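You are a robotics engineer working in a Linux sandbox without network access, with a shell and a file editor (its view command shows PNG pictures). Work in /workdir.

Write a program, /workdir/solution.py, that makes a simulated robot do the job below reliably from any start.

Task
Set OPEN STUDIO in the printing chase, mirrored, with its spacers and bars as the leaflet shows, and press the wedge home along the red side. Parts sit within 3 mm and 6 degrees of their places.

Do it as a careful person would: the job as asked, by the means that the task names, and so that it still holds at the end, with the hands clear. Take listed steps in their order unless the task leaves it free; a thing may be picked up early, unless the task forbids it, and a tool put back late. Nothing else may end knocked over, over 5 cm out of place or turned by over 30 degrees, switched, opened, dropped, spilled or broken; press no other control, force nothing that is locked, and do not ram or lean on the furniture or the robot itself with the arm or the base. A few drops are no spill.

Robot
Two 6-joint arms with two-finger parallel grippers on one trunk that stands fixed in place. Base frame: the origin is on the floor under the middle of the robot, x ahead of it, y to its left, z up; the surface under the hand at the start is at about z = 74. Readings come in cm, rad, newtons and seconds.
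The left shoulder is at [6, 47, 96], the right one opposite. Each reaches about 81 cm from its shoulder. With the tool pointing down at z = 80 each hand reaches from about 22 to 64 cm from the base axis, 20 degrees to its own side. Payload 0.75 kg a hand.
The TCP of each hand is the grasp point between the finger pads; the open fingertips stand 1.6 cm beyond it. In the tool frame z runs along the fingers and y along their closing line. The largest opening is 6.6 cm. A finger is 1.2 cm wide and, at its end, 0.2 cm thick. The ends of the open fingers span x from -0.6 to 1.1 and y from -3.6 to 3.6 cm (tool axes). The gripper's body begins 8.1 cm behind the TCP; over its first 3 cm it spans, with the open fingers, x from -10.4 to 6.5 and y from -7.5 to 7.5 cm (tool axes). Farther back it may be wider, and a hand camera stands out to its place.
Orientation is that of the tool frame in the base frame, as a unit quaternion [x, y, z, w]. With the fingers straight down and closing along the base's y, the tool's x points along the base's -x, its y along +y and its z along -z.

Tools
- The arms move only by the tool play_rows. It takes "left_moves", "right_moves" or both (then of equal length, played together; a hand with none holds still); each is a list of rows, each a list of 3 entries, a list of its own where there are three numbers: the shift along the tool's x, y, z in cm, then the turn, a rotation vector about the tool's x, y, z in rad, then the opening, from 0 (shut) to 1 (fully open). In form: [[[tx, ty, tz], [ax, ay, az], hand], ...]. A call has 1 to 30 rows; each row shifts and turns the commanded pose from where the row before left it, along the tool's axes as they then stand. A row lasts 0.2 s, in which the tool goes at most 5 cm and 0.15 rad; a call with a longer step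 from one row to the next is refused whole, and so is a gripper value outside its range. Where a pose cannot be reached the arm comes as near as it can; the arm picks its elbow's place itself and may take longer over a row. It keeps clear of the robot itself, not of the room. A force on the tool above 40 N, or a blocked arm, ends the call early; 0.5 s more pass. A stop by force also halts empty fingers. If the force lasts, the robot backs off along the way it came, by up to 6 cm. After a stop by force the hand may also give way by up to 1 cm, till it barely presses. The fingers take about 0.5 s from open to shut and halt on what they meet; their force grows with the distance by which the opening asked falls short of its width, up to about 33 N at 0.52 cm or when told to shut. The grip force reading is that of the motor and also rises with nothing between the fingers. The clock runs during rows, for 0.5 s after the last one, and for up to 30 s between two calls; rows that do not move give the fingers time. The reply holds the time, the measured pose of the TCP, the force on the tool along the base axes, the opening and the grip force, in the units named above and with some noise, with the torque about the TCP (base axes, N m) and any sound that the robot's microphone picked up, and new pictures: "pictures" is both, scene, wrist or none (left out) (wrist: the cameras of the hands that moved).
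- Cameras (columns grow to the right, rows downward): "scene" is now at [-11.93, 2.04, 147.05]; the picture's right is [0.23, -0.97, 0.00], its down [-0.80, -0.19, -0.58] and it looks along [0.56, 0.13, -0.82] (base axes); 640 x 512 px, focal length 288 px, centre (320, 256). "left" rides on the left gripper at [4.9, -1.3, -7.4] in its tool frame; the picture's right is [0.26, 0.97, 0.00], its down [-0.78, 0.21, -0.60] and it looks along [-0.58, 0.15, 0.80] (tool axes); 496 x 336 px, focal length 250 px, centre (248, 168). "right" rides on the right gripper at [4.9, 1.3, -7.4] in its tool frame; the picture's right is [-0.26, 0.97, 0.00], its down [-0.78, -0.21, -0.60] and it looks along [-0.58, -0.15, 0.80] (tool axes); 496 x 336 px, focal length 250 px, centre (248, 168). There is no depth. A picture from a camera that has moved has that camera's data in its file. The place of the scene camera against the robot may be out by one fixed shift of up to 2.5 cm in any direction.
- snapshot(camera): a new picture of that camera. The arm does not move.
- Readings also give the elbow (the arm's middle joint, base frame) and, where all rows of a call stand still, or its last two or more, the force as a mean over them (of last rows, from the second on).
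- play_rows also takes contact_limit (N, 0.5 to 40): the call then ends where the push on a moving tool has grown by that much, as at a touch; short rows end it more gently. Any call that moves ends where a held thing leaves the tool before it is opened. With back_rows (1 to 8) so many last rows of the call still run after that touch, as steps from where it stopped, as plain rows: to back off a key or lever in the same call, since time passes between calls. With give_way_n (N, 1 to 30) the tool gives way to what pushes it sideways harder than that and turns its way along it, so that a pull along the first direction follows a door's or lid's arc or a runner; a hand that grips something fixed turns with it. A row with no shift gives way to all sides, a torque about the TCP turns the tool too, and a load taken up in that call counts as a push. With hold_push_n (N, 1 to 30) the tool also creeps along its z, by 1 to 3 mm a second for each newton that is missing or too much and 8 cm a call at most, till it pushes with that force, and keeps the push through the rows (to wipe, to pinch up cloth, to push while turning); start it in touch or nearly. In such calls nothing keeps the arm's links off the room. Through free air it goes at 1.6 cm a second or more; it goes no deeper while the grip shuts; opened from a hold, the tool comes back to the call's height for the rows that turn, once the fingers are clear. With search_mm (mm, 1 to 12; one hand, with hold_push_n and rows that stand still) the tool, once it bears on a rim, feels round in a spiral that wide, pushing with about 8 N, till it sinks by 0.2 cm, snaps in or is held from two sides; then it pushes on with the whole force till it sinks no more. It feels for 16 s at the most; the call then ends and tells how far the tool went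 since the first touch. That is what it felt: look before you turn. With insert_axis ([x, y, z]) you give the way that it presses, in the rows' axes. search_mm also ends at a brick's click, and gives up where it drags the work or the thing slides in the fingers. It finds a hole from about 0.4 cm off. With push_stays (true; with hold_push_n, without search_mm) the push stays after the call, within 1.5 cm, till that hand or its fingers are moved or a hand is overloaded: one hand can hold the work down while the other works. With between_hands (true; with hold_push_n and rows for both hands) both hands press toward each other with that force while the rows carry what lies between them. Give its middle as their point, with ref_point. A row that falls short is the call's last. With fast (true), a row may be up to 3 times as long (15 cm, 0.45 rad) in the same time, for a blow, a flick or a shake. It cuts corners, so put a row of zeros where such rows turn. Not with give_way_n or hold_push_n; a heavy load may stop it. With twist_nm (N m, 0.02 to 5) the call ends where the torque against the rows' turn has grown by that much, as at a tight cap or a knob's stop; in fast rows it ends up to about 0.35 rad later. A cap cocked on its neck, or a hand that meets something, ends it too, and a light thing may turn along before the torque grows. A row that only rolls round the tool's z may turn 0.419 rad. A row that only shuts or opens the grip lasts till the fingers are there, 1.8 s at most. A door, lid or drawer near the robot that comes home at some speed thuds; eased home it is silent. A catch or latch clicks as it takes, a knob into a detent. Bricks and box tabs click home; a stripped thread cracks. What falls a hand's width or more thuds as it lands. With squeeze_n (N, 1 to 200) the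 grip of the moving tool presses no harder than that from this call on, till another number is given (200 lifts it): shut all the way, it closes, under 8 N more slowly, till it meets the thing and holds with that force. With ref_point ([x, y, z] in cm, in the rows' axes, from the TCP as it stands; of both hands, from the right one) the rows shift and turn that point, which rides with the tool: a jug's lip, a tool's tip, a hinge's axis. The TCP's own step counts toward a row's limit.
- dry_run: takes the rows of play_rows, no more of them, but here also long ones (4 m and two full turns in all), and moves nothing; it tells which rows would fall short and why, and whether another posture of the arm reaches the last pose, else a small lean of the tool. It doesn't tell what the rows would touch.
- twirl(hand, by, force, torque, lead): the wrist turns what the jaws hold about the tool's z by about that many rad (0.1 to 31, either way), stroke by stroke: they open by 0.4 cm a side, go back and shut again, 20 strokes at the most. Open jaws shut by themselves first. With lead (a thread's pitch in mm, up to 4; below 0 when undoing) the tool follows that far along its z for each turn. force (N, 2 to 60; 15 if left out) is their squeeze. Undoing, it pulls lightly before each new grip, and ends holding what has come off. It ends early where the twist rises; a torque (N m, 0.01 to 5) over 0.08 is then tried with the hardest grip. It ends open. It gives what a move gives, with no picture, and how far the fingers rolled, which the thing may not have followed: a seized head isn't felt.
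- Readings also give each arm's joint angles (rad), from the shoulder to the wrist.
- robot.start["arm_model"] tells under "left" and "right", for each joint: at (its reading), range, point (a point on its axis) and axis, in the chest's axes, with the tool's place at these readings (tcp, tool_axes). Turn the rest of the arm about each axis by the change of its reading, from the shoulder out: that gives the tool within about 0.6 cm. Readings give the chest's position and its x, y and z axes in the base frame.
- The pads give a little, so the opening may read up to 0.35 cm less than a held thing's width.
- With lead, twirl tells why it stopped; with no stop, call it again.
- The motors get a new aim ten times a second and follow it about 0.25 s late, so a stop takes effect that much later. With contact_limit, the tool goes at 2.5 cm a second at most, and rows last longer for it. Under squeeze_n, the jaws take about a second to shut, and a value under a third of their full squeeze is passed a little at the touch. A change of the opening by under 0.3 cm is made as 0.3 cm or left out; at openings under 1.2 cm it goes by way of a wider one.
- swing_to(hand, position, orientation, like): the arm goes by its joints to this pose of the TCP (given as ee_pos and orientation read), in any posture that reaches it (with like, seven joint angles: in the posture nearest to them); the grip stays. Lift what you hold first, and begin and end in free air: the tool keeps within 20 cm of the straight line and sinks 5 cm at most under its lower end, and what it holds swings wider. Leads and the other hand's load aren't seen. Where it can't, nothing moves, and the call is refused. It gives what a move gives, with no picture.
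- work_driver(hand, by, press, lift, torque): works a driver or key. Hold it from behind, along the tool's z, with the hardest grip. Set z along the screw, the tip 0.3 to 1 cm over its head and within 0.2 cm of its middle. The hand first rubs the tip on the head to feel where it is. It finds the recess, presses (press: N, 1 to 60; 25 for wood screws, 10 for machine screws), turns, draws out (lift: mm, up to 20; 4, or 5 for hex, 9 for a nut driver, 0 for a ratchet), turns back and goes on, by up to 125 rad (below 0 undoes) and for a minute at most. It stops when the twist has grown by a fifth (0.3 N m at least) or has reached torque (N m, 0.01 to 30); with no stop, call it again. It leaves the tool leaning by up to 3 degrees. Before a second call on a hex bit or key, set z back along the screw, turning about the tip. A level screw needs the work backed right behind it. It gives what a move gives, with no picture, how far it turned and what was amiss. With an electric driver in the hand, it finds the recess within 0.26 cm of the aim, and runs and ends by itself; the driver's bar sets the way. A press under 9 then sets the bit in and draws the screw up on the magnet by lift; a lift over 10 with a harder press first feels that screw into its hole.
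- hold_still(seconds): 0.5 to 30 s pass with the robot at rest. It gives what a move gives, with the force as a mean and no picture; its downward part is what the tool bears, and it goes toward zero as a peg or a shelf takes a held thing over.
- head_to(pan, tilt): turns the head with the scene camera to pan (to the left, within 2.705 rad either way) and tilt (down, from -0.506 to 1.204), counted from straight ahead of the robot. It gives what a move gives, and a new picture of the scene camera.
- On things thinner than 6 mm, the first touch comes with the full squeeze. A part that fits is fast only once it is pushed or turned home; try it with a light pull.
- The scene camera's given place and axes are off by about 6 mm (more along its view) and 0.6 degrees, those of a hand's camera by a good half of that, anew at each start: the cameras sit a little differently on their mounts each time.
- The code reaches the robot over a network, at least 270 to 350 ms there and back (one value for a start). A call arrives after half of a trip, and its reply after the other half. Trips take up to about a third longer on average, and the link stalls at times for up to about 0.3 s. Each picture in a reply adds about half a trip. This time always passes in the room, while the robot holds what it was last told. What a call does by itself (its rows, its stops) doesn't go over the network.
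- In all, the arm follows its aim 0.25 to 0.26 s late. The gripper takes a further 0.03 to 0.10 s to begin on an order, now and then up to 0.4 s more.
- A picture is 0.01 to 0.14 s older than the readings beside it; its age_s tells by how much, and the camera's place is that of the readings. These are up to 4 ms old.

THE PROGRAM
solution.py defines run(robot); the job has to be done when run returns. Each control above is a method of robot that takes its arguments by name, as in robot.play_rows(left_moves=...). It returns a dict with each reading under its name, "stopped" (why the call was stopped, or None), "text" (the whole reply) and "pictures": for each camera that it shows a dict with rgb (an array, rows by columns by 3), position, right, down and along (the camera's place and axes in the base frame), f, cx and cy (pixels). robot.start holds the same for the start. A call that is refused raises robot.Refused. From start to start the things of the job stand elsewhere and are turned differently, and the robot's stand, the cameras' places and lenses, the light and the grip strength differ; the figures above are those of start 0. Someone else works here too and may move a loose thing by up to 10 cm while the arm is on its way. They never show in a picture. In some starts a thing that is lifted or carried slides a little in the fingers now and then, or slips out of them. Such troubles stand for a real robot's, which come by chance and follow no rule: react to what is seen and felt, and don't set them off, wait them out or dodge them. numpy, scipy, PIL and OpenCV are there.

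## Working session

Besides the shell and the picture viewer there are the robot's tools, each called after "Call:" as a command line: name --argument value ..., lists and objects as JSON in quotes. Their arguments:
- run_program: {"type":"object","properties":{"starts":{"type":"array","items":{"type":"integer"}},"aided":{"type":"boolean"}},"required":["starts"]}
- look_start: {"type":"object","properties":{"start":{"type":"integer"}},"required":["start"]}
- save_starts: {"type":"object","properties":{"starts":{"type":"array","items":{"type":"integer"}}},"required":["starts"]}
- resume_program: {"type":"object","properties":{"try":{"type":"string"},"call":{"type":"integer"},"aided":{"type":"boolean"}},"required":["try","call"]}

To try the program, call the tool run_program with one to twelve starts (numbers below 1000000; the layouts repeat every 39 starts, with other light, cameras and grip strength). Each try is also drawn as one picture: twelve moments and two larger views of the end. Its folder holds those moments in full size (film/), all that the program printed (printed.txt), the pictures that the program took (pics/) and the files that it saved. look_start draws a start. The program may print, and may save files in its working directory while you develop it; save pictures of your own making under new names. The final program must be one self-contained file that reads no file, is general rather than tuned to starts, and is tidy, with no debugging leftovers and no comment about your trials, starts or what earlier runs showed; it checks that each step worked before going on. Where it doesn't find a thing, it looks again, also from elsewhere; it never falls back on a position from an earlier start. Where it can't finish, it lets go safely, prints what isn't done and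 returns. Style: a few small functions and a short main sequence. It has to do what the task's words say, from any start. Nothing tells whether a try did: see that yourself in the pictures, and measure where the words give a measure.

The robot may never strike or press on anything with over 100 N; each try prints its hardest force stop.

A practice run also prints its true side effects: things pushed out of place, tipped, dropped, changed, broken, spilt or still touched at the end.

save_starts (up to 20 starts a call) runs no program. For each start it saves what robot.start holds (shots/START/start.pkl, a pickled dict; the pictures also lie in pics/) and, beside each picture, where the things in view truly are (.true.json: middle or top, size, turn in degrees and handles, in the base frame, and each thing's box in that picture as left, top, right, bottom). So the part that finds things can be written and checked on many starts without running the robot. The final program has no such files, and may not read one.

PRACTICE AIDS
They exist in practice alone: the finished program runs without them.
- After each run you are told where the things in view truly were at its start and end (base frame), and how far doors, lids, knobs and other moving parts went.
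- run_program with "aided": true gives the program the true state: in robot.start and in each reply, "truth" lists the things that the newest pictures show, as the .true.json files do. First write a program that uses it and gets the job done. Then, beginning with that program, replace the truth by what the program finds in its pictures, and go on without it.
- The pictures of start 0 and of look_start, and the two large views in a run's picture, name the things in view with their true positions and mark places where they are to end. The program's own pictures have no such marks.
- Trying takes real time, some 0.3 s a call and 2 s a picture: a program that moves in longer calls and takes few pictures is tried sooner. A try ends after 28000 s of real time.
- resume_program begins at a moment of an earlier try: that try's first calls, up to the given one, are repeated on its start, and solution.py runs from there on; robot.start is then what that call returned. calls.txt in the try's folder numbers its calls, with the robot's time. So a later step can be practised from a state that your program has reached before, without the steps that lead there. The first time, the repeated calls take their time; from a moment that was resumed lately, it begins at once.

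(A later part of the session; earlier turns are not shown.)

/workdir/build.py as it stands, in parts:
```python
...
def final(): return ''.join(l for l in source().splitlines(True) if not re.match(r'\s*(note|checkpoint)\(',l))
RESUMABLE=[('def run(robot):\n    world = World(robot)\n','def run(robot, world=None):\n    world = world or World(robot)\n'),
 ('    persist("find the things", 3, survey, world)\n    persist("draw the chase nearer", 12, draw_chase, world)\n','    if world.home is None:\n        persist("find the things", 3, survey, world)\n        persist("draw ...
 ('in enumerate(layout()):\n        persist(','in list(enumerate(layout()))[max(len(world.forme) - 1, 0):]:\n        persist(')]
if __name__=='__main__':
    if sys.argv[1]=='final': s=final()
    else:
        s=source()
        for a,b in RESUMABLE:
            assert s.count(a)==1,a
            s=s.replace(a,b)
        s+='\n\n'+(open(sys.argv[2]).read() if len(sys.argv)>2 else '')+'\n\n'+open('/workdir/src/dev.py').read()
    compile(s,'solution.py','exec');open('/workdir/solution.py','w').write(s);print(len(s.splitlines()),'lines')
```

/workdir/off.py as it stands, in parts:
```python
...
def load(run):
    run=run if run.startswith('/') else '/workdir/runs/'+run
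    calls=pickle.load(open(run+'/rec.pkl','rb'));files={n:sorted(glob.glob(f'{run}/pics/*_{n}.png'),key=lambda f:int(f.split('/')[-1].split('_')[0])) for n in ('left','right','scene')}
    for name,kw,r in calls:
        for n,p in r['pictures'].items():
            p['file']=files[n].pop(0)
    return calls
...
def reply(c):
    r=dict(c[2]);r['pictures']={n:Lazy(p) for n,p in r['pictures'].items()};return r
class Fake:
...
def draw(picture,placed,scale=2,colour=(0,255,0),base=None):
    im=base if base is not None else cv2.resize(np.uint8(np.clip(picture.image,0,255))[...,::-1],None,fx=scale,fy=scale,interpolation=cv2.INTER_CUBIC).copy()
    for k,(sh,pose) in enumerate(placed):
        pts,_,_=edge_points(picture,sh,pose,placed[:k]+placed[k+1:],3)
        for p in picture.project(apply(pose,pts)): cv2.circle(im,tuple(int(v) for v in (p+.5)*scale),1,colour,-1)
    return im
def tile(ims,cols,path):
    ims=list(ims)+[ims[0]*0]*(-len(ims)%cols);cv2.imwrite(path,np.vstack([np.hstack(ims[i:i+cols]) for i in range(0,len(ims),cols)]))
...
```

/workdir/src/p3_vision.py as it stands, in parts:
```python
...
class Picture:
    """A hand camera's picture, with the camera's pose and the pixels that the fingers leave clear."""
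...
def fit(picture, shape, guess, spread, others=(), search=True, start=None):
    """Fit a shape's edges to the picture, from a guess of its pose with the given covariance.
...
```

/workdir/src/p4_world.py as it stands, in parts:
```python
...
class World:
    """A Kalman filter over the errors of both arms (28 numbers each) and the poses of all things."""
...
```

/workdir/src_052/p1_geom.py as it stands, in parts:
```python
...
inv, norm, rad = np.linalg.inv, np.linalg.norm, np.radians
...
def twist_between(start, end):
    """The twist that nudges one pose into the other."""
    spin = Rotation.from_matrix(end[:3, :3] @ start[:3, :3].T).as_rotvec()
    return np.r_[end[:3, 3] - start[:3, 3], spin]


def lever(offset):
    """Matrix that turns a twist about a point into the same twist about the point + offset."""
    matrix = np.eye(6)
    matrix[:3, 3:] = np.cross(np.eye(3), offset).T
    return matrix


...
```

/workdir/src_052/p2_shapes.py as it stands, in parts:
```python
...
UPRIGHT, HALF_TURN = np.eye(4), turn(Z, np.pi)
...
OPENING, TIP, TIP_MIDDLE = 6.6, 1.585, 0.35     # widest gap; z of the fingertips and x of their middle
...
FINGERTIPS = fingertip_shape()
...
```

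```bash
cd /workdir && grep -n '!\| load ' runs/054_start281/log.txt | cut -c1-220 | head -150
```

```text
495:  66 !chase (42.82,-5.78,74.81 y-93.0 t0.3) (37.00,-5.79,74.80 y-92.9 t0.3)
510:  79 !trouble the right hand has met something 
525:  82 !chase (42.83,-5.79,74.81 y-92.9 t0.4) (37.00,-5.79,74.80 y-92.9 t0.3)
540:  94 !trouble the right hand has met something 
555:  97 !chase (42.82,-5.78,74.80 y-92.9 t0.4) (37.00,-5.79,74.80 y-92.9 t0.3)
570: 109 !trouble the right hand has met something 
585: 112 !chase (42.82,-5.79,74.80 y-92.9 t0.4) (37.00,-5.79,74.80 y-92.9 t0.3)
600: 122 !trouble the right hand has met something 
617: 125 !chase (42.82,-5.79,74.80 y-92.9 t0.4) (37.00,-5.79,74.80 y-92.9 t0.3)
632: 136 !trouble the right hand has met something 
647: 139 !chase (42.83,-5.79,74.81 y-92.9 t0.4) (37.00,-5.79,74.80 y-92.9 t0.3)
662: 153 !trouble the right hand has met something 
677: 156 !chase (42.83,-5.78,74.81 y-92.9 t0.4) (37.00,-5.79,74.80 y-92.9 t0.3)
692: 167 !trouble the right hand has met something 
709: 170 !chase (42.83,-5.78,74.81 y-92.9 t0.4) (37.00,-5.79,74.80 y-92.9 t0.3)
724: 182 !trouble the right hand has met something 
739: 185 !chase (42.84,-5.78,74.81 y-92.9 t0.4) (37.00,-5.79,74.80 y-92.9 t0.3)
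779: 212 !chase (37.16,-5.52,74.80 y-93.0 t0.3) (37.00,-5.79,74.80 y-92.9 t0.3)
795: 223 !gauge spacer#20 1.74 1.80
809: 237 load spacer#20 [s0.69 n69 (40.66,-11.38,77.90 y-92.6 t3.3)] [-0.11  0.   -0.01  0.04  0.03 -0.01]
849: 257 !examine spacer#20 0.94 0.85 [-0.04  0.    0.17 -0.    0.11  0.02]
850: 257 !set spacer#20 right 1.05 [-0.22 -0.59  0.05 -0.   -0.    0.01] True true(-0.3,-0.6,0.0 y0 t0) ch[36.6, -5.7]-93
867: 272 load O#10 [s1.00 n154 (40.95,-8.84,78.42 y88.0 t0.2)] [ 0.14  0.    0.06  0.   -0.   -0.01]
874: 280 !trouble the left hand has met something 
875: 283 load O#10 [s1.00 n154 (25.14,-2.48,78.82 y45.7 t0.1)] [ 0.01  0.   -0.   -0.    0.    0.  ]
898: 299 load O#10 [s0.49 n118 (40.87,-8.83,78.37 y-91.9 t7.7)] [-0.44 -0.01 -0.15  0.    0.13 -0.02]
905: 299 !trouble the O does not sit in the fingers as it should 
906: 301 load O#10 [s0.45 n149 (24.92,-9.39,78.54 y1.0 t0.8)] [ 0.02 -0.01  0.01  0.01  0.01 -0.02]
938: 318 load O#10 [s0.47 n128 (41.16,-8.33,79.17 y-92.4 t4.3)] [ 0.25  0.   -0.71 -0.04  0.06 -0.  ]
945: 318 !trouble the O does not sit in the fingers as it should 
946: 320 load O#10 [s0.70 n153 (25.14,-9.59,79.05 y1.4 t5.1)] [-0.08 -0.21 -0.17 -0.09 -0.01 -0.04]
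978: 335 load O#10 [s0.51 n133 (40.82,-8.40,79.03 y-90.8 t10.6)] [ 0.23  0.   -0.69 -0.18 -0.02 -0.06]
985: 335 !trouble the O does not sit in the fingers as it should 
986: 337 load O#10 [s0.74 n156 (24.86,-9.75,78.79 y1.0 t2.4)] [ 0.01 -0.27 -0.04 -0.05  0.   -0.02]
1018: 355 load O#10 [s0.49 n118 (40.94,-8.67,78.26 y-92.4 t7.2)] [-0.31  0.01 -0.13  0.    0.12 -0.01]
1025: 355 !trouble the O does not sit in the fingers as it should 
1026: 357 load O#10 [s0.48 n143 (24.70,-9.42,78.72 y0.4 t1.4)] [ 0.15 -0.    0.06  0.03  0.   -0.01]
1058: 373 load O#10 [s0.54 n137 (41.10,-8.41,78.89 y-90.7 t9.4)] [ 0.23  0.02 -0.71 -0.16 -0.03 -0.06]
1065: 373 !trouble the O does not sit in the fingers as it should 
1066: 375 load O#10 [s0.87 n157 (24.85,-9.63,78.36 y1.3 t2.5)] [-0.05 -0.29  0.34 -0.04 -0.02 -0.03]
1098: 389 load O#10 [s0.48 n143 (40.98,-8.80,78.63 y-93.8 t13.9)] [-0.27  0.03 -0.3   0.03 -0.24  0.03]
1105: 389 !trouble the O does not sit in the fingers as it should 
1106: 391 load O#10 [s0.72 n149 (24.97,-9.74,78.87 y1.2 t3.5)] [-0.05 -0.25 -0.03 -0.06 -0.   -0.03]
1138: 405 load O#10 [s0.45 n141 (41.01,-8.40,78.39 y-92.1 t1.8)] [-0.01 -0.02  0.01  0.03  0.   -0.  ]
1145: 405 !trouble the O does not sit in the fingers as it should 
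1146: 407 load O#10 [s0.48 n141 (25.08,-9.42,78.89 y0.2 t1.4)] [-0.03 -0.03  0.05  0.02  0.   -0.  ]
1178: 422 load O#10 [s0.45 n117 (40.92,-8.84,78.16 y-92.7 t7.2)] [-0.47  0.02  0.12  0.02  0.12 -0.  ]
1185: 422 !trouble the O does not sit in the fingers as it should 
1186: 424 load O#10 [s0.49 n149 (24.80,-9.44,79.61 y0.4 t3.2)] [ 0.3   0.01 -0.65 -0.05 -0.03 -0.02]
1218: 439 load O#10 [s0.51 n136 (40.99,-8.35,78.95 y-91.2 t8.8)] [ 0.2  -0.01 -0.68 -0.15 -0.02 -0.05]
1225: 439 !trouble the O does not sit in the fingers as it should 
1226: 441 load O#10 [s0.48 n142 (24.91,-9.33,78.78 y0.1 t0.5)] [-0.03 -0.02 -0.02  0.    0.   -0.  ]
1258: 456 load O#10 [s0.55 n150 (40.76,-8.36,78.09 y-91.9 t9.2)] [-0.26 -0.12  0.13 -0.15 -0.04 -0.06]
1267: 456 !trouble the O does not sit in the fingers as it should 
1268: 458 load O#10 [s0.89 n160 (24.95,-9.74,78.61 y1.1 t4.7)] [ 0.   -0.32  0.07 -0.01  0.08 -0.02]
1299: 473 load O#10 [s0.50 n122 (40.87,-8.73,78.23 y-91.5 t8.5)] [-0.36  0.01 -0.02 -0.02  0.14 -0.02]
1306: 473 !trouble the O does not sit in the fingers as it should 
1307: 475 load O#10 [s0.49 n157 (24.61,-9.53,79.37 y0.9 t3.6)] [ 0.27 -0.02 -0.5  -0.05 -0.04 -0.03]
1339: 490 load O#10 [s0.53 n158 (41.01,-8.25,79.19 y-91.2 t8.2)] [ 0.2  -0.03 -0.72 -0.14 -0.02 -0.05]
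1346: 490 !trouble the O does not sit in the fingers as it should 
1347: 492 load O#10 [s0.47 n141 (24.92,-9.50,78.71 y1.0 t0.8)] [-0.01 -0.    0.04  0.   -0.01 -0.01]
1379: 507 load O#10 [s0.71 n151 (40.82,-8.56,78.87 y-92.1 t13.2)] [-0.06 -0.16 -0.5  -0.11 -0.2  -0.04]
1386: 509 load O#10 [s0.84 n161 (40.68,-8.11,77.85 y-94.0 t13.1)] [ 0.07 -0.13  0.52  0.09  0.2   0.02]
1395: 511 load O#10 [s0.84 n159 (41.12,-8.56,78.18 y-93.6 t1.2)] [ 0.   -0.02 -0.01  0.02 -0.    0.01]
1438: 523 !examine O#10 0.88 0.81 [-0.01 -0.13  0.12 -0.12  0.01 -0.  ]
1439: 523 !set O#10 right 0.35 [-0.48 -0.36  0.08 -0.    0.    0.01] True true(-0.5,-0.4,0.1 y0 t0) ch[36.6, -5.7]-93
1451: 536 load P#13 [s0.96 n125 (41.13,-5.68,78.33 y-92.6 t0.2)] [ 0.06  0.01  0.05 -0.   -0.    0.  ]
1488: 547 !examine P#13 0.81 0.83 [ 0.06 -0.    0.18 -0.02 -0.08  0.  ]
1489: 547 !set P#13 left 4.02 [-0.17 -0.18  0.07  0.   -0.   -0.  ] True true(-0.2,-0.2,0.1 y0 t0) ch[36.6, -5.7]-93
1490: 547 !stage E#4 (46.25,9.70,75.95 y163.2 t0.0) left 1.21 (28.50,8.21,75.25 y-106.8 t0.0)
1514: 559 load E#4 [s0.90 n92 (28.50,8.30,78.53 y-106.7 t0.7)] [-0.02  0.01 -0.04 -0.01  0.   -0.  ]
1554: 580 load E#4 [s0.47 n107 (41.40,-4.18,78.78 y-89.1 t5.4)] [ 0.45 -0.12 -0.56 -0.08  0.06 -0.04]
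1569: 580 !trouble the E does not sit in the fingers as it should 
1570: 582 load E#4 [s0.76 n108 (25.08,-2.30,78.83 y-42.1 t4.1)] [ 0.1  -0.23 -0.12 -0.08 -0.02 -0.03]
1592: 596 load E#4 [s0.58 n113 (41.31,-3.54,78.68 y-87.2 t10.5)] [ 0.34 -0.01 -0.46 -0.16  0.07 -0.12]
1603: 596 !trouble the E does not sit in the fingers as it should 
1604: 598 load E#4 [s0.68 n126 (25.22,-2.74,78.76 y46.5 t4.8)] [ 0.05 -0.2  -0.14 -0.09 -0.02 -0.03]
1632: 618 load E#4 [s0.46 n114 (41.16,-3.70,78.15 y-93.4 t6.4)] [-0.25  0.    0.03 -0.01 -0.12  0.01]
1643: 618 !trouble the E does not sit in the fingers as it should 
1644: 620 load E#4 [s0.41 n119 (25.01,-2.48,78.68 y-45.6 t4.9)] [-0.22  0.04  0.04  0.01 -0.09  0.02]
1671: 635 load E#4 [s0.41 n113 (41.35,-4.52,77.90 y-93.4 t14.0)] [-0.59  0.01  0.25  0.01 -0.24  0.01]
1682: 635 !trouble the E does not sit in the fingers as it should 
1683: 637 load E#4 [s0.70 n124 (25.22,-6.06,78.70 y1.0 t5.1)] [-0.06 -0.21 -0.15 -0.08  0.01 -0.03]
1725: 651 load E#4 [s0.40 n116 (41.22,-4.36,77.78 y-93.1 t11.6)] [-0.56  0.03  0.37 -0.01 -0.2   0.01]
1736: 651 !trouble the E does not sit in the fingers as it should 
1737: 653 load E#4 [s0.88 n136 (25.02,-2.68,78.86 y0.3 t1.3)] [-0.1  -0.34 -0.04 -0.02  0.   -0.01]
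1773: 669 load E#4 [s0.47 n111 (41.36,-3.32,79.17 y-90.7 t13.0)] [ 0.33  0.01 -0.72 -0.19  0.11 -0.05]
1784: 669 !trouble the E does not sit in the fingers as it should 
1785: 671 load E#4 [s0.40 n131 (25.18,-2.27,79.43 y45.8 t14.1)] [-0.15 -0.07 -0.74 -0.07 -0.23 -0.04]
1812: 686 load E#4 [s0.51 n112 (41.35,-3.12,78.89 y-91.3 t10.6)] [ 0.36 -0.02 -0.54 -0.17  0.05 -0.05]
1823: 686 !trouble the E does not sit in the fingers as it should 
1824: 688 load E#4 [s0.69 n126 (25.07,-2.51,78.93 y46.5 t4.9)] [ 0.09 -0.2  -0.14 -0.09 -0.01 -0.04]
1852: 706 load E#4 [s0.42 n114 (41.46,-3.86,77.96 y-92.9 t12.4)] [-0.37  0.05  0.28 -0.07 -0.21 -0.02]
1863: 706 !trouble the E does not sit in the fingers as it should 
1864: 708 load E#4 [s0.70 n129 (25.17,-2.73,78.83 y46.5 t4.5)] [ 0.08 -0.22 -0.11 -0.08 -0.01 -0.04]
1889: 722 load E#4 [s0.42 n124 (41.00,-3.89,78.08 y-92.7 t6.2)] [-0.26  0.03  0.19  0.04 -0.09  0.01]
1900: 722 !trouble the E does not sit in the fingers as it should 
1901: 724 load E#4 [s0.65 n134 (24.86,-2.36,78.99 y-43.5 t9.8)] [ 0.13 -0.2  -0.19 -0.12  0.1  -0.05]
1927: 742 load E#4 [s0.60 n134 (41.35,-3.42,79.05 y-91.9 t11.4)] [ 0.4  -0.04 -0.59 -0.15  0.11 -0.05]
1938: 742 !trouble the E does not sit in the fingers as it should 
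1939: 744 load E#4 [s0.68 n129 (24.54,-2.34,79.03 y-42.9 t8.8)] [ 0.24 -0.19 -0.18 -0.1   0.11 -0.05]
1970: 758 load E#4 [s0.71 n127 (41.11,-3.83,78.51 y-92.0 t3.7)] [-0.01 -0.25 -0.11 -0.06  0.02 -0.03]
2023: 773 !examine E#4 0.85 0.85 [-0.01  0.01  0.08 -0.    0.01  0.  ]
2024: 773 !set E#4 right 0.35 [-0.38 -0.52  0.07 -0.   -0.    0.01] True true(-0.4,-0.5,0.1 y1 t0) ch[36.6, -5.7]-93
2038: 786 load N#12 [s0.90 n163 (41.57,-0.76,77.84 y87.3 t0.8)] [-0.03  0.01 -0.01 -0.   -0.01 -0.  ]
2075: 804 !examine N#12 0.83 0.82 [-0.02  0.01  0.1   0.01  0.03  0.  ]
2076: 804 !set N#12 left 1.55 [-0.35 -0.29  0.07  0.    0.   -0.01] True true(-0.4,-0.3,0.1 y0 t0) ch[36.7, -5.7]-93
2209: 826 !gauge spacer#19 1.74 1.80
2210: 828 !stage spacer#19 (22.82,-17.54,74.85 y46.9 t0.0) right 0.73 (25.00,-16.29,74.95 y46.9 t0.0)
2216: 837 load spacer#19 [s0.55 n73 (24.88,-16.23,78.99 y47.5 t16.2)] [ 0.33 -0.09 -0.49 -0.05  0.27 -0.04]
2230: 848 !gauge spacer#19 1.74 1.80
2238: 860 load spacer#19 [s0.89 n65 (41.39,1.15,78.15 y-91.1 t0.6)] [-0.06  0.01 -0.08  0.01  0.   -0.03]
2296: 876 !examine spacer#19 0.51 0.98 [ 0.09  0.3   0.85  0.15 -0.01 -0.01]
2297: 876 !set spacer#19 right 3.88 [-0.13 -0.5   0.86 -0.    0.15 -0.  ] False true(-0.2,-0.6,1.0 y0 t10) ch[36.7, -5.7]-93
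2298: 876 !earlier spacer#19 0 [-0.13 -0.5   0.86 -0.    0.15 -0.  ]
2299: 876 !stage spacer#19 (41.49,0.58,76.04 y-93.2 t8.8) right 1.88 (25.00,1.21,74.95 y-3.1 t0.0)
2321: 890 load spacer#19 [s0.68 n71 (24.85,1.05,78.36 y-2.5 t4.7)] [-0.17 -0.01  0.13  0.02  0.07 -0.01]
2337: 907 !gauge spacer#19 1.78 1.80
2348: 917 load spacer#19 [s0.97 n67 (41.46,1.14,77.83 y87.9 t7.5)] [-0.06  0.    0.16  0.04 -0.13  0.  ]
2357: 919 load spacer#19 [s0.99 n67 (41.61,0.95,78.08 y87.1 t0.5)] [ 0.03  0.01 -0.03  0.    0.    0.  ]
2402: 934 !examine spacer#19 0.97 0.83 [ 0.18 -0.01  0.31  0.   -0.21 -0.02]
2403: 934 !set spacer#19 left 2.23 [-0.06 -0.48  0.01  0.    0.    0.01] True true(-0.2,-0.5,0.0 y0 t0) ch[36.7, -5.7]-93
2419: 946 load bar#16 [s0.57 n83 (37.97,-4.90,79.24 y-93.7 t2.1)] [ 0.26 -0.05 -0.67  0.02 -0.07  0.01]
2426: 946 !trouble the bar does not sit in the fingers as it should 
2427: 949 load bar#16 [s0.65 n72 (28.35,-23.58,79.12 y91.3 t5.7)] [ 0.29  0.02 -0.78  0.07 -0.07 -0.02]
2456: 971 load bar#16 [s0.65 n67 (38.07,-5.20,79.61 y-91.1 t3.4)] [-0.    0.05 -1.45  0.06 -0.09 -0.02]
2463: 971 !trouble the bar does not sit in the fingers as it should 
2464: 974 load bar#16 [s0.65 n90 (28.60,-23.39,77.68 y88.2 t4.3)] [-0.15 -0.17  0.34  0.03 -0.07  0.03]
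2492: 993 load bar#16 [s0.74 n89 (37.99,-4.02,79.17 y-93.1 t4.6)] [ 0.67 -0.01 -0.21 -0.01 -0.02 -0.  ]
2499: 995 load bar#16 [s0.69 n78 (38.06,-4.39,79.31 y-93.1 t6.4)] [ 0.39  0.02 -0.25  0.    0.02 -0.  ]
2506: 997 load bar#16 [s0.72 n96 (37.73,-5.17,78.42 y-93.5 t5.7)] [-0.11 -0.05 -0.02  0.03  0.01  0.01]
2567:1011 !examine bar#16 0.63 0.96 [-0.48 -0.04  0.67 -0.1  -0.02 -0.08]
2568:1011 !set bar#16 right 2.00 [ 1.3  -1.38  0.67  0.02 -0.1   0.01] True true(1.2,-1.3,0.7 y1 t5) ch[36.7, -5.7]-93
2569:1011 !earlier bar#16 0 [ 1.3  -1.38  0.67  0.02 -0.1   0.01]
2593:1022 load bar#16 [s0.66 n89 (37.84,-4.80,78.89 y-93.4 t7.1)] [ 0.06 -0.09 -0.24 -0.    0.03  0.01]
2600:1022 !trouble the bar does not sit in the fingers as it should 
2601:1025 load bar#16 [s0.68 n94 (28.61,-23.56,78.40 y89.9 t2.2)] [ 0.07 -0.11 -0.26 -0.    0.04 -0.  ]
2629:1041 !trouble the right hand has met something 
2636:1059 load bar#16 [s0.74 n51 (37.87,-5.00,79.39 y-95.8 t1.4)] [ 0.11 -0.04 -1.05  0.03  0.09  0.04]
2649:1061 load bar#16 [s0.78 n52 (37.85,-4.93,78.33 y-93.4 t4.5)] [-0.01 -0.01  0.    0.   -0.   -0.  ]
2724:1077 !examine bar#16 0.95 0.95 [ 0.01  0.03  0.08 -0.01 -0.01  0.  ]
2725:1077 !set bar#16 right 2.65 [ 0.06 -1.34  0.05  0.   -0.    0.06] True true(-0.0,-1.3,0.0 y4 t0) ch[36.7, -5.7]-93
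2751:1089 !pushed bar#16 [-0.03 -0.66 -0.01  0.    0.    0.01] True true(-0.1,-0.7,0.0 y1 t0) ch[36.7, -5.7]-93
2776:1102 !pushed bar#16 [-0.08 -0.09 -0.01  0.   -0.    0.  ] True true(-0.1,-0.1,0.0 y0 t0) ch[36.7, -5.7]-93
2792:1119 load S#3 [s0.98 n118 (36.07,-10.54,78.55 y-93.7 t0.3)] [-0.01  0.01  0.04 -0.    0.   -0.  ]
2841:1132 !examine S#3 0.83 0.83 [ 0.02  0.07  0.13  0.01 -0.02  0.01]
2842:1132 !set S#3 left 4.63 [-0.44 -0.3   0.06  0.    0.    0.01] True true(-0.4,-0.3,0.1 y1 t0) ch[36.7, -5.7]-93
2843:1132 !stage T#9 (57.49,20.57,75.15 y116.9 t0.0) left 1.58 (25.00,1.21,75.25 y26.9 t0.0)
2853:1143 load T#9 [s1.00 n97 (24.94,1.32,78.33 y27.1 t0.4)] [ 0.08  0.03  0.03  0.    0.01 -0.  ]
2878:1161 load T#9 [s0.56 n103 (36.00,-7.59,78.31 y-92.6 t1.8)] [ 0.03  0.    0.1  -0.01  0.02 -0.01]
```

View /workdir/runs/054_start281/film.png

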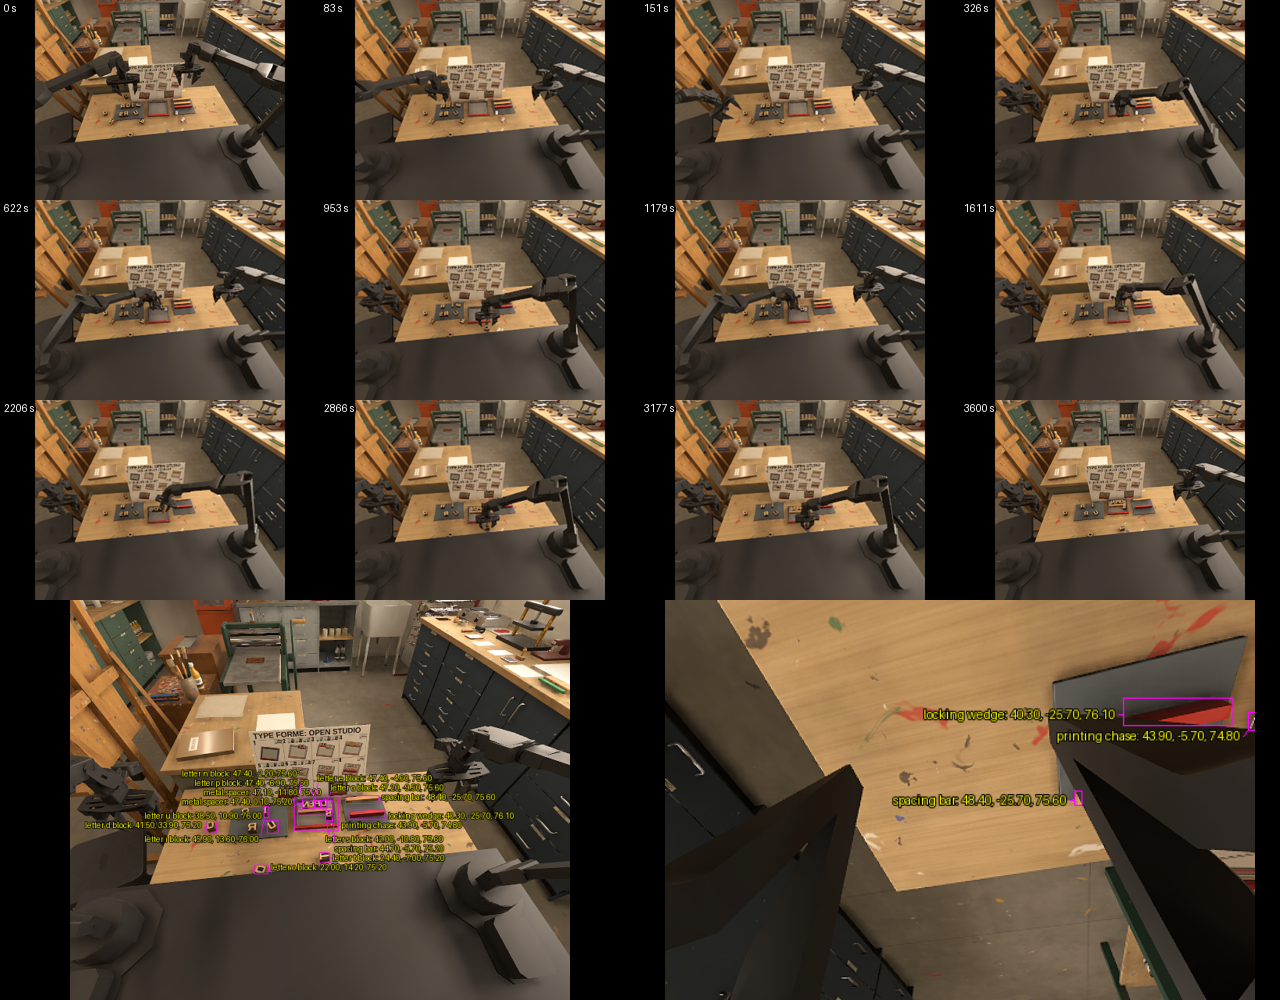

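```bash
cd /workdir && cat off.py; sed -n 1,110p src/p3_vision.py
```

```text
"""offline helpers: exec the source parts, load recorded runs"""
import sys,glob,pickle,json,time,cv2,numpy as np
sys.path.insert(0,'/workdir');import build
exec(compile(build.source()+open('/workdir/src/dev.py').read(),'sol','exec'))
def load(run):
    run=run if run.startswith('/') else '/workdir/runs/'+run
    calls=pickle.load(open(run+'/rec.pkl','rb'));files={n:sorted(glob.glob(f'{run}/pics/*_{n}.png'),key=lambda f:int(f.split('/')[-1].split('_')[0])) for n in ('left','right','scene')}
    for name,kw,r in calls:
        for n,p in r['pictures'].items():
            p['file']=files[n].pop(0)
    return calls
class Lazy(dict):
    def __missing__(s,k):
        if k=='rgb': return cv2.imread(s['file'])[...,::-1].copy()
        raise KeyError(k)
def reply(c):
    r=dict(c[2]);r['pictures']={n:Lazy(p) for n,p in r['pictures'].items()};return r
class Fake:
    def __init__(s,calls): s.start=reply(calls[0])
def draw(picture,placed,scale=2,colour=(0,255,0),base=None):
    im=base if base is not None else cv2.resize(np.uint8(np.clip(picture.image,0,255))[...,::-1],None,fx=scale,fy=scale,interpolation=cv2.INTER_CUBIC).copy()
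    for k,(sh,pose) in enumerate(placed):
        pts,_,_=edge_points(picture,sh,pose,placed[:k]+placed[k+1:],3)
        for p in picture.project(apply(pose,pts)): cv2.circle(im,tuple(int(v) for v in (p+.5)*scale),1,colour,-1)
    return im
def tile(ims,cols,path):
    ims=list(ims)+[ims[0]*0]*(-len(ims)%cols);cv2.imwrite(path,np.vstack([np.hstack(ims[i:i+cols]) for i in range(0,len(ims),cols)]))
def pictures(run):
    calls=load(run);robot=Fake(calls);world=World(robot);hands={h.name:h for h in world.hands};out=[]
    for n,h in hands.items(): h.study(robot.start['pictures'][n])
    for k,c in enumerate(calls):
        if not c[2]['pictures'] or k==0: continue
        r=reply(c);n=list(r['pictures'])[0];h=hands[n];h.read(r);p=h.study(r['pictures'][n])
        ray=p.pose[:3,:3]@(0,-.22,.975);p.aimed=p.eye+ray*(75-p.eye[2])/ray[2];out.append(p)
    return out
def zoom(p,shape,pose,others=(),size=380,raw=False):
    pts,sp,to=edge_points(p,shape,pose,list(others));px,nm=edge_pixels(p,pose,pts,sp);off,st=edge_offsets(p,px,nm,to,2)
    c=p.project(apply(pose,shape.corners));lo,hi=c.min(0),c.max(0);mid=(lo+hi)/2;s=size/((hi-lo).max()+14)
    A=np.array([[s,0,size/2-s*mid[0]],[0,s,size/2-s*mid[1]]]);im=cv2.warpAffine(np.uint8(np.clip(p.image,0,255))[...,::-1].copy(),A,(size,size),flags=cv2.INTER_CUBIC)
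    if not raw:
        for q,o,t in zip(px,off,st): cv2.circle(im,tuple(int(round(v)) for v in A@np.r_[q,1]),1,(255,0,255) if t<.25 else (0,255,0) if abs(o)<.9 else (255,255,0),-1)
    return im
class Run:
    def __init__(s,run):
        s.name=run;s.calls=load(run);s.snaps={n['call']:n for n in pickle.load(open(f'/workdir/runs/{run}/snaps.pkl','rb'))}
    def picture(s,call,before=False):
        n=s.snaps[call];hp=n['hand_before' if before else 'hand_pose'];p=Picture(reply(s.calls[call])['pictures'][n['hand']],hp@n['mount']);p.mask_fingers(hp,n['width']);p.sort_colours(n['wood']);return p
    def things(s,call,before=False):
        n=s.snaps[call];g=n['grasp_before' if before else 'grasp']
        return [(k,sl,(n['hand_before' if before else 'hand_pose']@g if h and g is not None else P),h,pl) for k,sl,P,h,pl in n['before' if before else 'things']]
    def overlay(s,call,scale=1,raw=False):
        p=s.picture(call);im=draw(p,[] if raw else [(SHAPES[k],P) for k,_,P,_,_ in s.things(call)],scale);cv2.putText(im,str(call),(4,14),0,.5,(0,255,255),1);return im
def world_at(run,call):
    C=pickle.load(open(f'/workdir/runs/{run}/rec.pkl','rb'));K=pickle.load(open(f'/workdir/runs/{run}/checks.pkl','rb'))
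    class R: start=C[call][2]
    return restore(R,K[call])


# ---------------------------------------------------------------- fitting shapes to a picture

@dataclass
class Match:
    pose: np.ndarray
    score: float            # share of the visible edges that the picture bears out
    count: int              # edge points in view
    weight: np.ndarray      # information matrix of a twist of the pose
    pull: np.ndarray        # gradient that goes with it


class Picture:
    """A hand camera's picture, with the camera's pose and the pixels that the fingers leave clear."""

    def __init__(self, data, pose):
        self.pose, self.focal = pose, data["f"]
        self.centre = np.array([data["cx"], data["cy"]]) - 0.5
        self.image = cv2.GaussianBlur(np.float32(data["rgb"]), (0, 0), 0.6)
        self.log = np.log(self.image + 20)
        self.clear = np.zeros(self.image.shape[:2], np.float32)
        self.clear[3:-3, 3:-3] = 1
        self.colours, self.slopes = {"light": self.log[..., 0].copy()}, {}

    @property
    def eye(self):
        return self.pose[:3, 3]

    def project(self, points):
        local = (points - self.eye) @ self.pose[:3, :3]
        return local[..., :2] / np.maximum(local[..., 2:], 0.2) * self.focal + self.centre

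    def sample(self, layer, pixels):
        flat = np.float32(np.clip(pixels, -9, 9999))[(None,) * (3 - pixels.ndim)]
        values = cv2.remap(layer, flat, None, cv2.INTER_LINEAR) if flat.size else np.zeros(0)
        return values.reshape(pixels.shape[:-1] + layer.shape[2:])

    def mask_fingers(self, hand_pose, width):
        """Take the pixels that the fingers cover out of the clear ones."""
        knuckle = [(x, y, z) for x, z in ((-2, -4), (2.0, -3.8), (2.4, -4.4), (2.7, -7)) for y in (0.6, 2.9)]
        for part in (finger_section(0) + finger_section(8), knuckle):
            for points in both_fingers(part, width):
                hull = cv2.convexHull(np.int32(np.round(self.project(apply(hand_pose, points)))))
                cv2.fillConvexPoly(self.clear, hull, 0)
        self.clear = cv2.erode(self.clear, np.ones((7, 7)))

    def table_shades(self):
        """The log colours at those points of the table's near part that are in view."""
        points = grid(range(22, 48), range(-36, 46), (TABLE,))
        return self.sample(self.log, self.project(points[self.sees(points, Solids([]))]))

    def sort_colours(self, table):
        """Rate each pixel for the colours of the things, against the log colour of the table."""
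        red, green, blue = np.moveaxis(self.log - table, -1, 0)

        def ramp(value, low, high):
            return np.float32(np.clip((value - low) / (high - low), 0, 1))
        reddish, grey = ramp(red - green, 0.15, 0.4), ramp(blue - red, 0.1, 0.4) * ramp(red - green, 0.15, 0)
        self.colours |= {"red": reddish, "grey": grey, "frame": grey + 2 * reddish,
                         "steel": 1.3 * ramp(blue, -0.45, 0.65) * ramp(blue - red, 0.05, 0.3),
                         "paper": ramp(blue - red, 0, 0.3),
                         "wood": ramp(red, -0.7, 0.3) * ramp(blue - red, 0.3, 0.1) * ramp(red - green, 0.35, 0.2),
                         "brown": ramp(red - green, 0.07, 0.15) * ramp(red - green, 0.45, 0.3) * ramp(red, -0.9, -0.5),
                         "dark": ramp(red, -0.25, -0.55) * ramp(red - green, 0.45, 0.3)}

    def slope(self, colour, blur):
        """Gradient of a colour's layer, scaled so that a step of one gives one."""
        if (colour, blur) not in self.slopes:
            soft = cv2.GaussianBlur(self.colours[colour], (0, 0), blur)
            self.slopes[colour, blur] = np.dstack(np.gradient(soft)[::-1]) * 2.5 * np.hypot(blur, 1)
        return self.slopes[colour, blur]

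    def sees(self, points, solids):
        """Which points lie in the clear part of the picture with none of the solids in front."""
        seen = self.sample(self.clear, self.project(points)) > 0.99
        seen[seen] = ~solids.hide(self.eye, points[seen])
        return seen


def table_colour(shades):
    """The log colour of the bare wood, which is the warmest of the light shades that are not red."""
    shades = np.vstack(shades + [np.log([[220, 180, 130], [50, 50, 50]] * 10)])
    light = shades[(shades[:, 0] - shades[:, 1] < 0.45) & (shades[:, 0] >= np.median(shades[:, 0]))]
    warmth = light[:, 0] - light[:, 2]
    return np.median(light[warmth > np.percentile(warmth, 85) - 0.1], 0)


class Solids:
    """The boxes of some shapes at their poses, for tests of sight and of clearance."""

    def __init__(self, placed):
        boxes = [(inv(pose), box) for shape, pose in placed for box in shape.boxes]
        self.frames = np.array([frame for frame, _ in boxes]).reshape(-1, 4, 4)
        self.low, self.high = np.array([box for _, box in boxes]).reshape(-1, 2, 1, 3).swapaxes(0, 1)

    def hide(self, eye, points):
        """Which of the points a box hides from the eye."""
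        origin = apply(self.frames, eye[None])
        rays = apply(self.frames, points) - origin + 1e-9
        a, b = (self.low + 0.03 - origin) / rays, (self.high - 0.03 - origin) / rays
        enter, leave = np.minimum(a, b).max(2), np.maximum(a, b).min(2)
        return ((enter < leave) & (enter < 1) & (leave > 0)).any(0)

    def distance(self, points):
        """Distance of each point from the nearest box; below zero inside one."""
        local = apply(self.frames, points)
        beyond = np.maximum(self.low - local, local - self.high)
        return (norm(np.maximum(beyond, 0), axis=2) + np.minimum(beyond.max(2), 0)).min(0, initial=99)
```

```bash
cd /workdir && sed -n 110,260p src/p3_vision.py; grep -n "FINGERTIPS" -A8 src/p2_shapes.py | head -50
```

```text
def edge_points(picture, shape, pose, others, spacing=4):
    """Visible points on a shape's edges, in its own frame, with their edges' directions and tones."""
    sight = apply(inv(pose), picture.eye) - shape.start
    left, right = (sight * shape.left).sum(1), (sight * shape.right).sum(1)
    tone = shape.tone * (right < 0)
    if shape.colour_at(pose) in LIT:
        tone = 1.0 * (shape.left @ pose[2, :3] > 0.7) - (shape.right @ pose[2, :3] > 0.7)
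    used = (left > np.maximum(right, 0)) & ((shape.tone >= 0) | (right < 0) | (tone != 0))
    start, span, tone = shape.start[used], (shape.end - shape.start)[used], tone[used]
    length = norm(picture.project(apply(pose, start + span)) - picture.project(apply(pose, start)), axis=1)
    counts = np.where(length > 3, np.clip((length - 2) // spacing, 1, 24), 0).astype(int)
    edge = np.repeat(np.arange(len(counts)), counts)
    along = (np.arange(len(edge)) - (np.cumsum(counts) - counts)[edge] + 1) / (counts[edge] + 1)
    points = start[edge] + along[:, None] * span[edge]
    seen = picture.sees(apply(pose, points), Solids(others + [(shape, pose)]))
    return points[seen], span[edge][seen], tone[edge][seen]


def edge_pixels(picture, pose, points, spans):
    """Pixels of edge points, and unit normals there that point to the left of the edges."""
    pixels = picture.project(apply(pose, points))
    along = picture.project(apply(pose, points + 0.01 * spans)) - pixels
    return pixels, along[:, ::-1] * (1, -1) / (norm(along, axis=1, keepdims=True) + 1e-9)


def edge_offsets(picture, pixels, normals, tones, reach):
    """Distance along each normal to the likeliest sharp edge in the picture, and that edge's strength."""
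    steps = np.arange(-reach - 3.5, reach + 3.6, 0.5)
    line = pixels[:, None] + steps[:, None] * normals[:, None]
    aside = (normals[:, ::-1] * (1.2, -1.2))[:, None]
    profile = sum(picture.sample(picture.image, line + k * aside) for k in (-1, 0, 1)) / 3
    change = profile[:, 2:] - profile[:, :-2]
    slope = norm(change, axis=2) * (change.sum(2) * tones[:, None] >= 0)
    before, peak, after = slope[:, 4:-6], slope[:, 5:-5], slope[:, 6:-4]
    sharpness = peak - np.minimum(slope[:, :-10], slope[:, 10:])
    strength = np.minimum(sharpness / (norm(profile[:, 6:-6], axis=2) + 40) / 0.06, 1)
    strength *= (peak > before) & (peak >= after) & (strength > 0.25)
    offset = (steps[6:-6] + 0.25 * (before - after) / np.minimum(before - 2 * peak + after, -1e-6)) * (strength > 0)
    best = np.arange(len(pixels)), (strength * np.exp(-1.4 * (offset / reach) ** 2)).argmax(1)
    return offset[best], strength[best]


def edge_jacobian(picture, pose, points, normals):
    """Shift of each edge point along its normal, in pixels, for a twist of the pose."""
    arms = points @ pose[:3, :3].T
    local = (arms + pose[:3, 3] - picture.eye) @ picture.pose[:3, :3]
    slope = np.c_[normals, -(normals * local[:, :2]).sum(1) / local[:, 2]] * picture.focal / local[:, 2:]
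    slope = slope @ picture.pose[:3, :3].T
    return np.c_[slope, np.cross(arms, slope)]


def point_shares(spans):
    """Weights for edge points by which the short edges of a long thing have a say, too."""
    shares = 1 / np.sqrt((spans[:, None] == spans).all(2).sum(1))
    return shares / shares.sum()


def outline_rating(picture, shape, poses, points, spans, tones, blur):
    """How well the steps in a shape's colour follow its outline, for each of several poses."""
    normals = np.float32(edge_pixels(picture, poses[0], points, spans)[1] * tones[:, None])
    pixels = np.clip(picture.project(apply(poses, points)) + 0.5, 0, np.array(picture.clear.shape[::-1]) - 1)
    column, row = np.moveaxis(pixels.astype(int), -1, 0)
    steps = (picture.slope(shape.colour_at(poses[0]), blur)[row, column] * normals).sum(2)
    return np.where(picture.clear[row, column], np.tanh(steps / 0.45), 0.15) @ point_shares(spans)


def outline_points(picture, shape, pose, others):
    """Up to a hundred edge points at which the shape's colour steps."""
    points, spans, tones = edge_points(picture, shape, pose, others, 5)
    chosen = np.nonzero(tones)[0]
    chosen = chosen[::1 + len(chosen) // 100]
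    return points[chosen], spans[chosen], tones[chosen]


def coarse_search(picture, shape, guess, spread, others):
    """The pose, drawn with the given covariance, whose outline lies best on the picture's colours."""
    root, draws = np.linalg.cholesky(spread), np.zeros((1, 6))
    for scale, count in ((1.2, 900), (0.5, 40), (0.25, 30), (0.12, 30), (0.06, 20)):
        best = nudged(guess, root @ draws[0])
        points, spans, tones = outline_points(picture, shape, best, others)
        if len(points) < 6:
            break
        slopes = edge_jacobian(picture, best, points, edge_pixels(picture, best, points, spans)[1]) @ root
        blur = np.clip(2 ** np.round(np.log2(0.4 * scale * norm(slopes, axis=1).mean())), 1, 8)
        draws = np.r_[draws, np.repeat(draws, count, 0) + RANDOM.normal(0, scale, (count * len(draws), 6))]
        rating = outline_rating(picture, shape, nudged(guess, draws @ root.T), points, spans, tones, blur)
        draws = draws[np.argsort(0.004 * (draws ** 2).sum(1) - rating)[:10]]
    return nudged(guess, root @ draws[0])


def fit(picture, shape, guess, spread, others=(), search=True, start=None):
    """Fit a shape's edges to the picture, from a guess of its pose with the given covariance.

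    A seventh unknown takes up how far blur makes the bright side of each edge swell.
    """
    others, prior = list(others), np.diag([0, 0, 0, 0, 0, 0, 0.3 ** -2])
    prior[:6, :6] = inv(spread)
    pose = coarse_search(picture, shape, guess, spread, others) if search else guess if start is None else start
    for reach in (3, 3, 2, 2):
        points, spans, tones = edge_points(picture, shape, pose, others)
        if len(points) < 8:
            return Match(guess, 0.0, len(points), np.zeros((6, 6)), np.zeros(6))
        pixels, normals = edge_pixels(picture, pose, points, spans)
        offsets, strengths = edge_offsets(picture, pixels, normals, tones * (shape.colour_at(pose) == "light"), reach)
        slopes = np.c_[edge_jacobian(picture, pose, points, normals), tones]
        away, rest = np.r_[twist_between(guess, pose), 0], offsets
        for _ in range(4):
            trust = strengths / (1 + (rest / (0.3 * reach)) ** 2) * 4 / (1 + len(points) / 60)
            weight = slopes.T @ (slopes * trust[:, None])
            step = np.linalg.solve(weight + prior, slopes.T @ (trust * offsets) - prior @ away)
            rest = offsets - slopes @ step
        pose = nudged(pose, step[:6])
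    score = point_shares(spans) @ (np.minimum(2 * strengths, 1) * np.exp(-(rest / 1.1) ** 4))
    weight = weight[:6, :6] - np.outer(weight[6, :6], weight[6, :6]) / (weight[6, 6] + prior[6, 6])
    return Match(pose, score, len(points), weight, slopes[:, :6].T @ (trust * rest))


def glyph_likeness(picture, shape, pose, others=()):
    """Correlation of a letter's face with the picture; None if it is no letter or too little of the face shows."""
    if shape.glyph is None:
        return None
    rows, columns = shape.glyph.shape
    cells = grid(np.arange(rows) - (rows - 1) / 2, np.arange(columns) - (columns - 1) / 2)[:, ::-1] * PIXEL
    points, sight = apply(pose, np.c_[cells, np.full(len(cells), FACE)]), picture.eye - pose[:3, 3]
    seen = picture.sees(points, Solids(others))
    if seen.mean() < 0.55 or sight @ pose[:3, 2] < 0.4 * norm(sight):
        return None
    shades = picture.sample(picture.image, picture.project(points[seen]))[:, 0]
    return np.corrcoef(shades + RANDOM.normal(0, 2, len(shades)), shape.glyph.ravel()[seen])[0, 1]


def colour_likeness(picture, shape, pose, others=()):
    """How much of its colour a thing's visible surface has; fairly much if too little of it shows."""
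    steps = (-0.7, -0.35, 0, 0.35, 0.7)
    faces = np.vstack([np.roll(grid(steps, steps, (-1, 1)), k, 1) for k in range(3)])
    colour = {"light": "dark", "frame": "red"}.get(shape.colour_at(pose), shape.colour_at(pose))
    if colour in LIT:
        faces = faces[np.trunc(faces) @ pose[2, :3] > 0.5]
    if shape.colour == "frame":
        faces = grid(steps, (-0.92,), (1,))
    points = apply(pose, faces[(faces[:, 2] < 1) | (shape.glyph is None)] * shape.half)
    points = points[picture.sees(points, Solids(list(others) + [(shape, pose)]))]
    if len(points) < 3 or colour == "paper":
        return 0.7
    return min(picture.sample(picture.colours[colour], picture.project(points)).mean() / 0.45, 1)


def belief(picture, shape, match, others):
    """How well a match is borne out by the edges, the glyph and the colour together, from 0 to 1."""
183:FINGERTIPS = fingertip_shape()
184-HAND_CORNERS = np.r_[grid((-2.4, 0.4), (-6.2, 6.2), (-9.5,)), grid((-8.6, 5), (-1.5, 1.5), (-9.4,))]
185-HAND = Shape((1, 1, 1), "dark", boxes=[(ball[:3] - ball[3] - 0.8, ball[:3] + ball[3] + 0.8) for ball in hand_balls(3)])
```

```bash
cd /workdir && export OMP_NUM_THREADS=1 && sed -n 160,183p src/p2_shapes.py; cat > t_cal.py <<'E'
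from off import *
import sys
def cals(run,n=3,show=False):
    calls=load(run);robot=Fake(calls);world=World(robot);hands={h.name:h for h in world.hands};ims=[];out={'left':[],'right':[]}
    for k,c in enumerate(calls[:400]):
        for nm in c[2]['pictures']:
            if nm=='scene' or len(out[nm])>=n: continue
            r=reply(c)
            if r[nm+'_width']<OPENING-0.1: continue
            h=hands[nm];data=r['pictures'][nm]
            picture, about_eye = Picture(data, h.nominal_mount), lever(-h.nominal_mount[:3, 3])
            spread = about_eye @ np.diag([0.3, 0.3, 0.45, 0.003, 0.003, 0.003]) ** 2 @ about_eye.T
            m = fit(picture, FINGERTIPS, UPRIGHT, spread)
            tw=twist_between(h.nominal_mount, inv(m.pose) @ h.nominal_mount)
            out[nm].append((k,m.score,m.count,tw))
            if show: ims.append(draw(picture,[(FINGERTIPS,m.pose)],1))
    return out,ims
if __name__=='__main__':
    np.set_printoptions(precision=3,suppress=True,linewidth=200)
    out,ims=cals(sys.argv[1],8,True)
    for n in out:
        for o in out[n]: print(n,o[0],round(o[1],2),o[2],o[3])
    tile(ims,4,'v/a.png')
E
python3 t_cal.py 054_start281
```

```text
def fingertip_shape():
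    """The outline that the open fingertips show to their own camera."""
    (back, _, front, outer), (back_up, _, _, outer_up) = finger_section(0), finger_section(3)
    left, right = both_fingers([back_up, back, back, front, outer, outer_up], OPENING)
    ends = np.r_[left[::-1], right].reshape(-1, 2, 3)
    return Shape((2, 8, 4), "light", [(a, b, -Z, Z, -1) for a, b in ends], [(Z * 9, Z * 10)])


@functools.lru_cache(64)
def hand_balls(width):
    """Balls (x, y, z, radius) that fill the hand: fingers, rails, bracket, camera and wrist."""
    corners = np.array([finger_section(rise) for rise in (0, 0.4, 0.8, 1.3, 2, 2.8, 3.7, 4.7, 6, 7.5, 9)])
    finger = np.r_[corners.reshape(-1, 3), (corners[:, :2] + corners[:, 2:]).reshape(-1, 3) / 2]
    fingers = np.vstack(both_fingers(finger, width))
    body = [(grid((-2.4, 0.4), np.linspace(-6.2, 6.2, 7), (-9.5, -11.5)), 1.8),
            (grid((-8.6, -6.6, -4.6), (-0.8, 0.8), (-9.7, -12)), 2.1),
            (grid((3, 5), (-1.8, 0, 1.8), (-9.2, -11.5)), 2.0),
            (grid((0,), (0,), (-14, -17, -20)), 4.5)]
    return np.vstack([np.c_[points, np.full(len(points), size)] for points, size in [(fingers, 0)] + body])


FINGERTIPS = fingertip_shape()
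left 0 0.95 90 [ 0.028 -0.089  0.383 -0.001  0.     0.004]
left 1 0.94 90 [ 0.028 -0.088  0.38  -0.001  0.001  0.004]
left 5 0.77 88 [ 0.042 -0.082  0.336 -0.001  0.     0.005]
left 7 0.95 90 [ 0.035 -0.083  0.374 -0.001 -0.     0.004]
left 9 0.86 90 [ 0.03  -0.086  0.363 -0.001  0.001  0.004]
left 11 0.95 90 [ 0.032 -0.085  0.385 -0.001 -0.     0.004]
left 13 0.91 90 [ 0.031 -0.088  0.383 -0.001  0.     0.004]
left 15 0.98 90 [ 0.03  -0.084  0.37  -0.001  0.001  0.004]
right 0 0.89 89 [-0.112  0.269  0.186 -0.005 -0.002  0.009]
right 2 0.86 98 [-0.296 -0.065  0.84   0.001 -0.002 -0.006]
right 52 0.85 98 [-0.297 -0.062  0.823  0.001 -0.001 -0.006]
right 54 1.0 89 [-0.113  0.268  0.188 -0.006 -0.001  0.008]
right 56 1.0 89 [-0.117  0.267  0.185 -0.005 -0.001  0.008]
right 58 0.97 89 [-0.114  0.269  0.189 -0.005 -0.001  0.008]
right 60 1.0 89 [-0.116  0.267  0.184 -0.006 -0.001  0.008]
right 62 0.57 77 [ 0.264  0.632 -0.508 -0.001 -0.001 -0.001]
```

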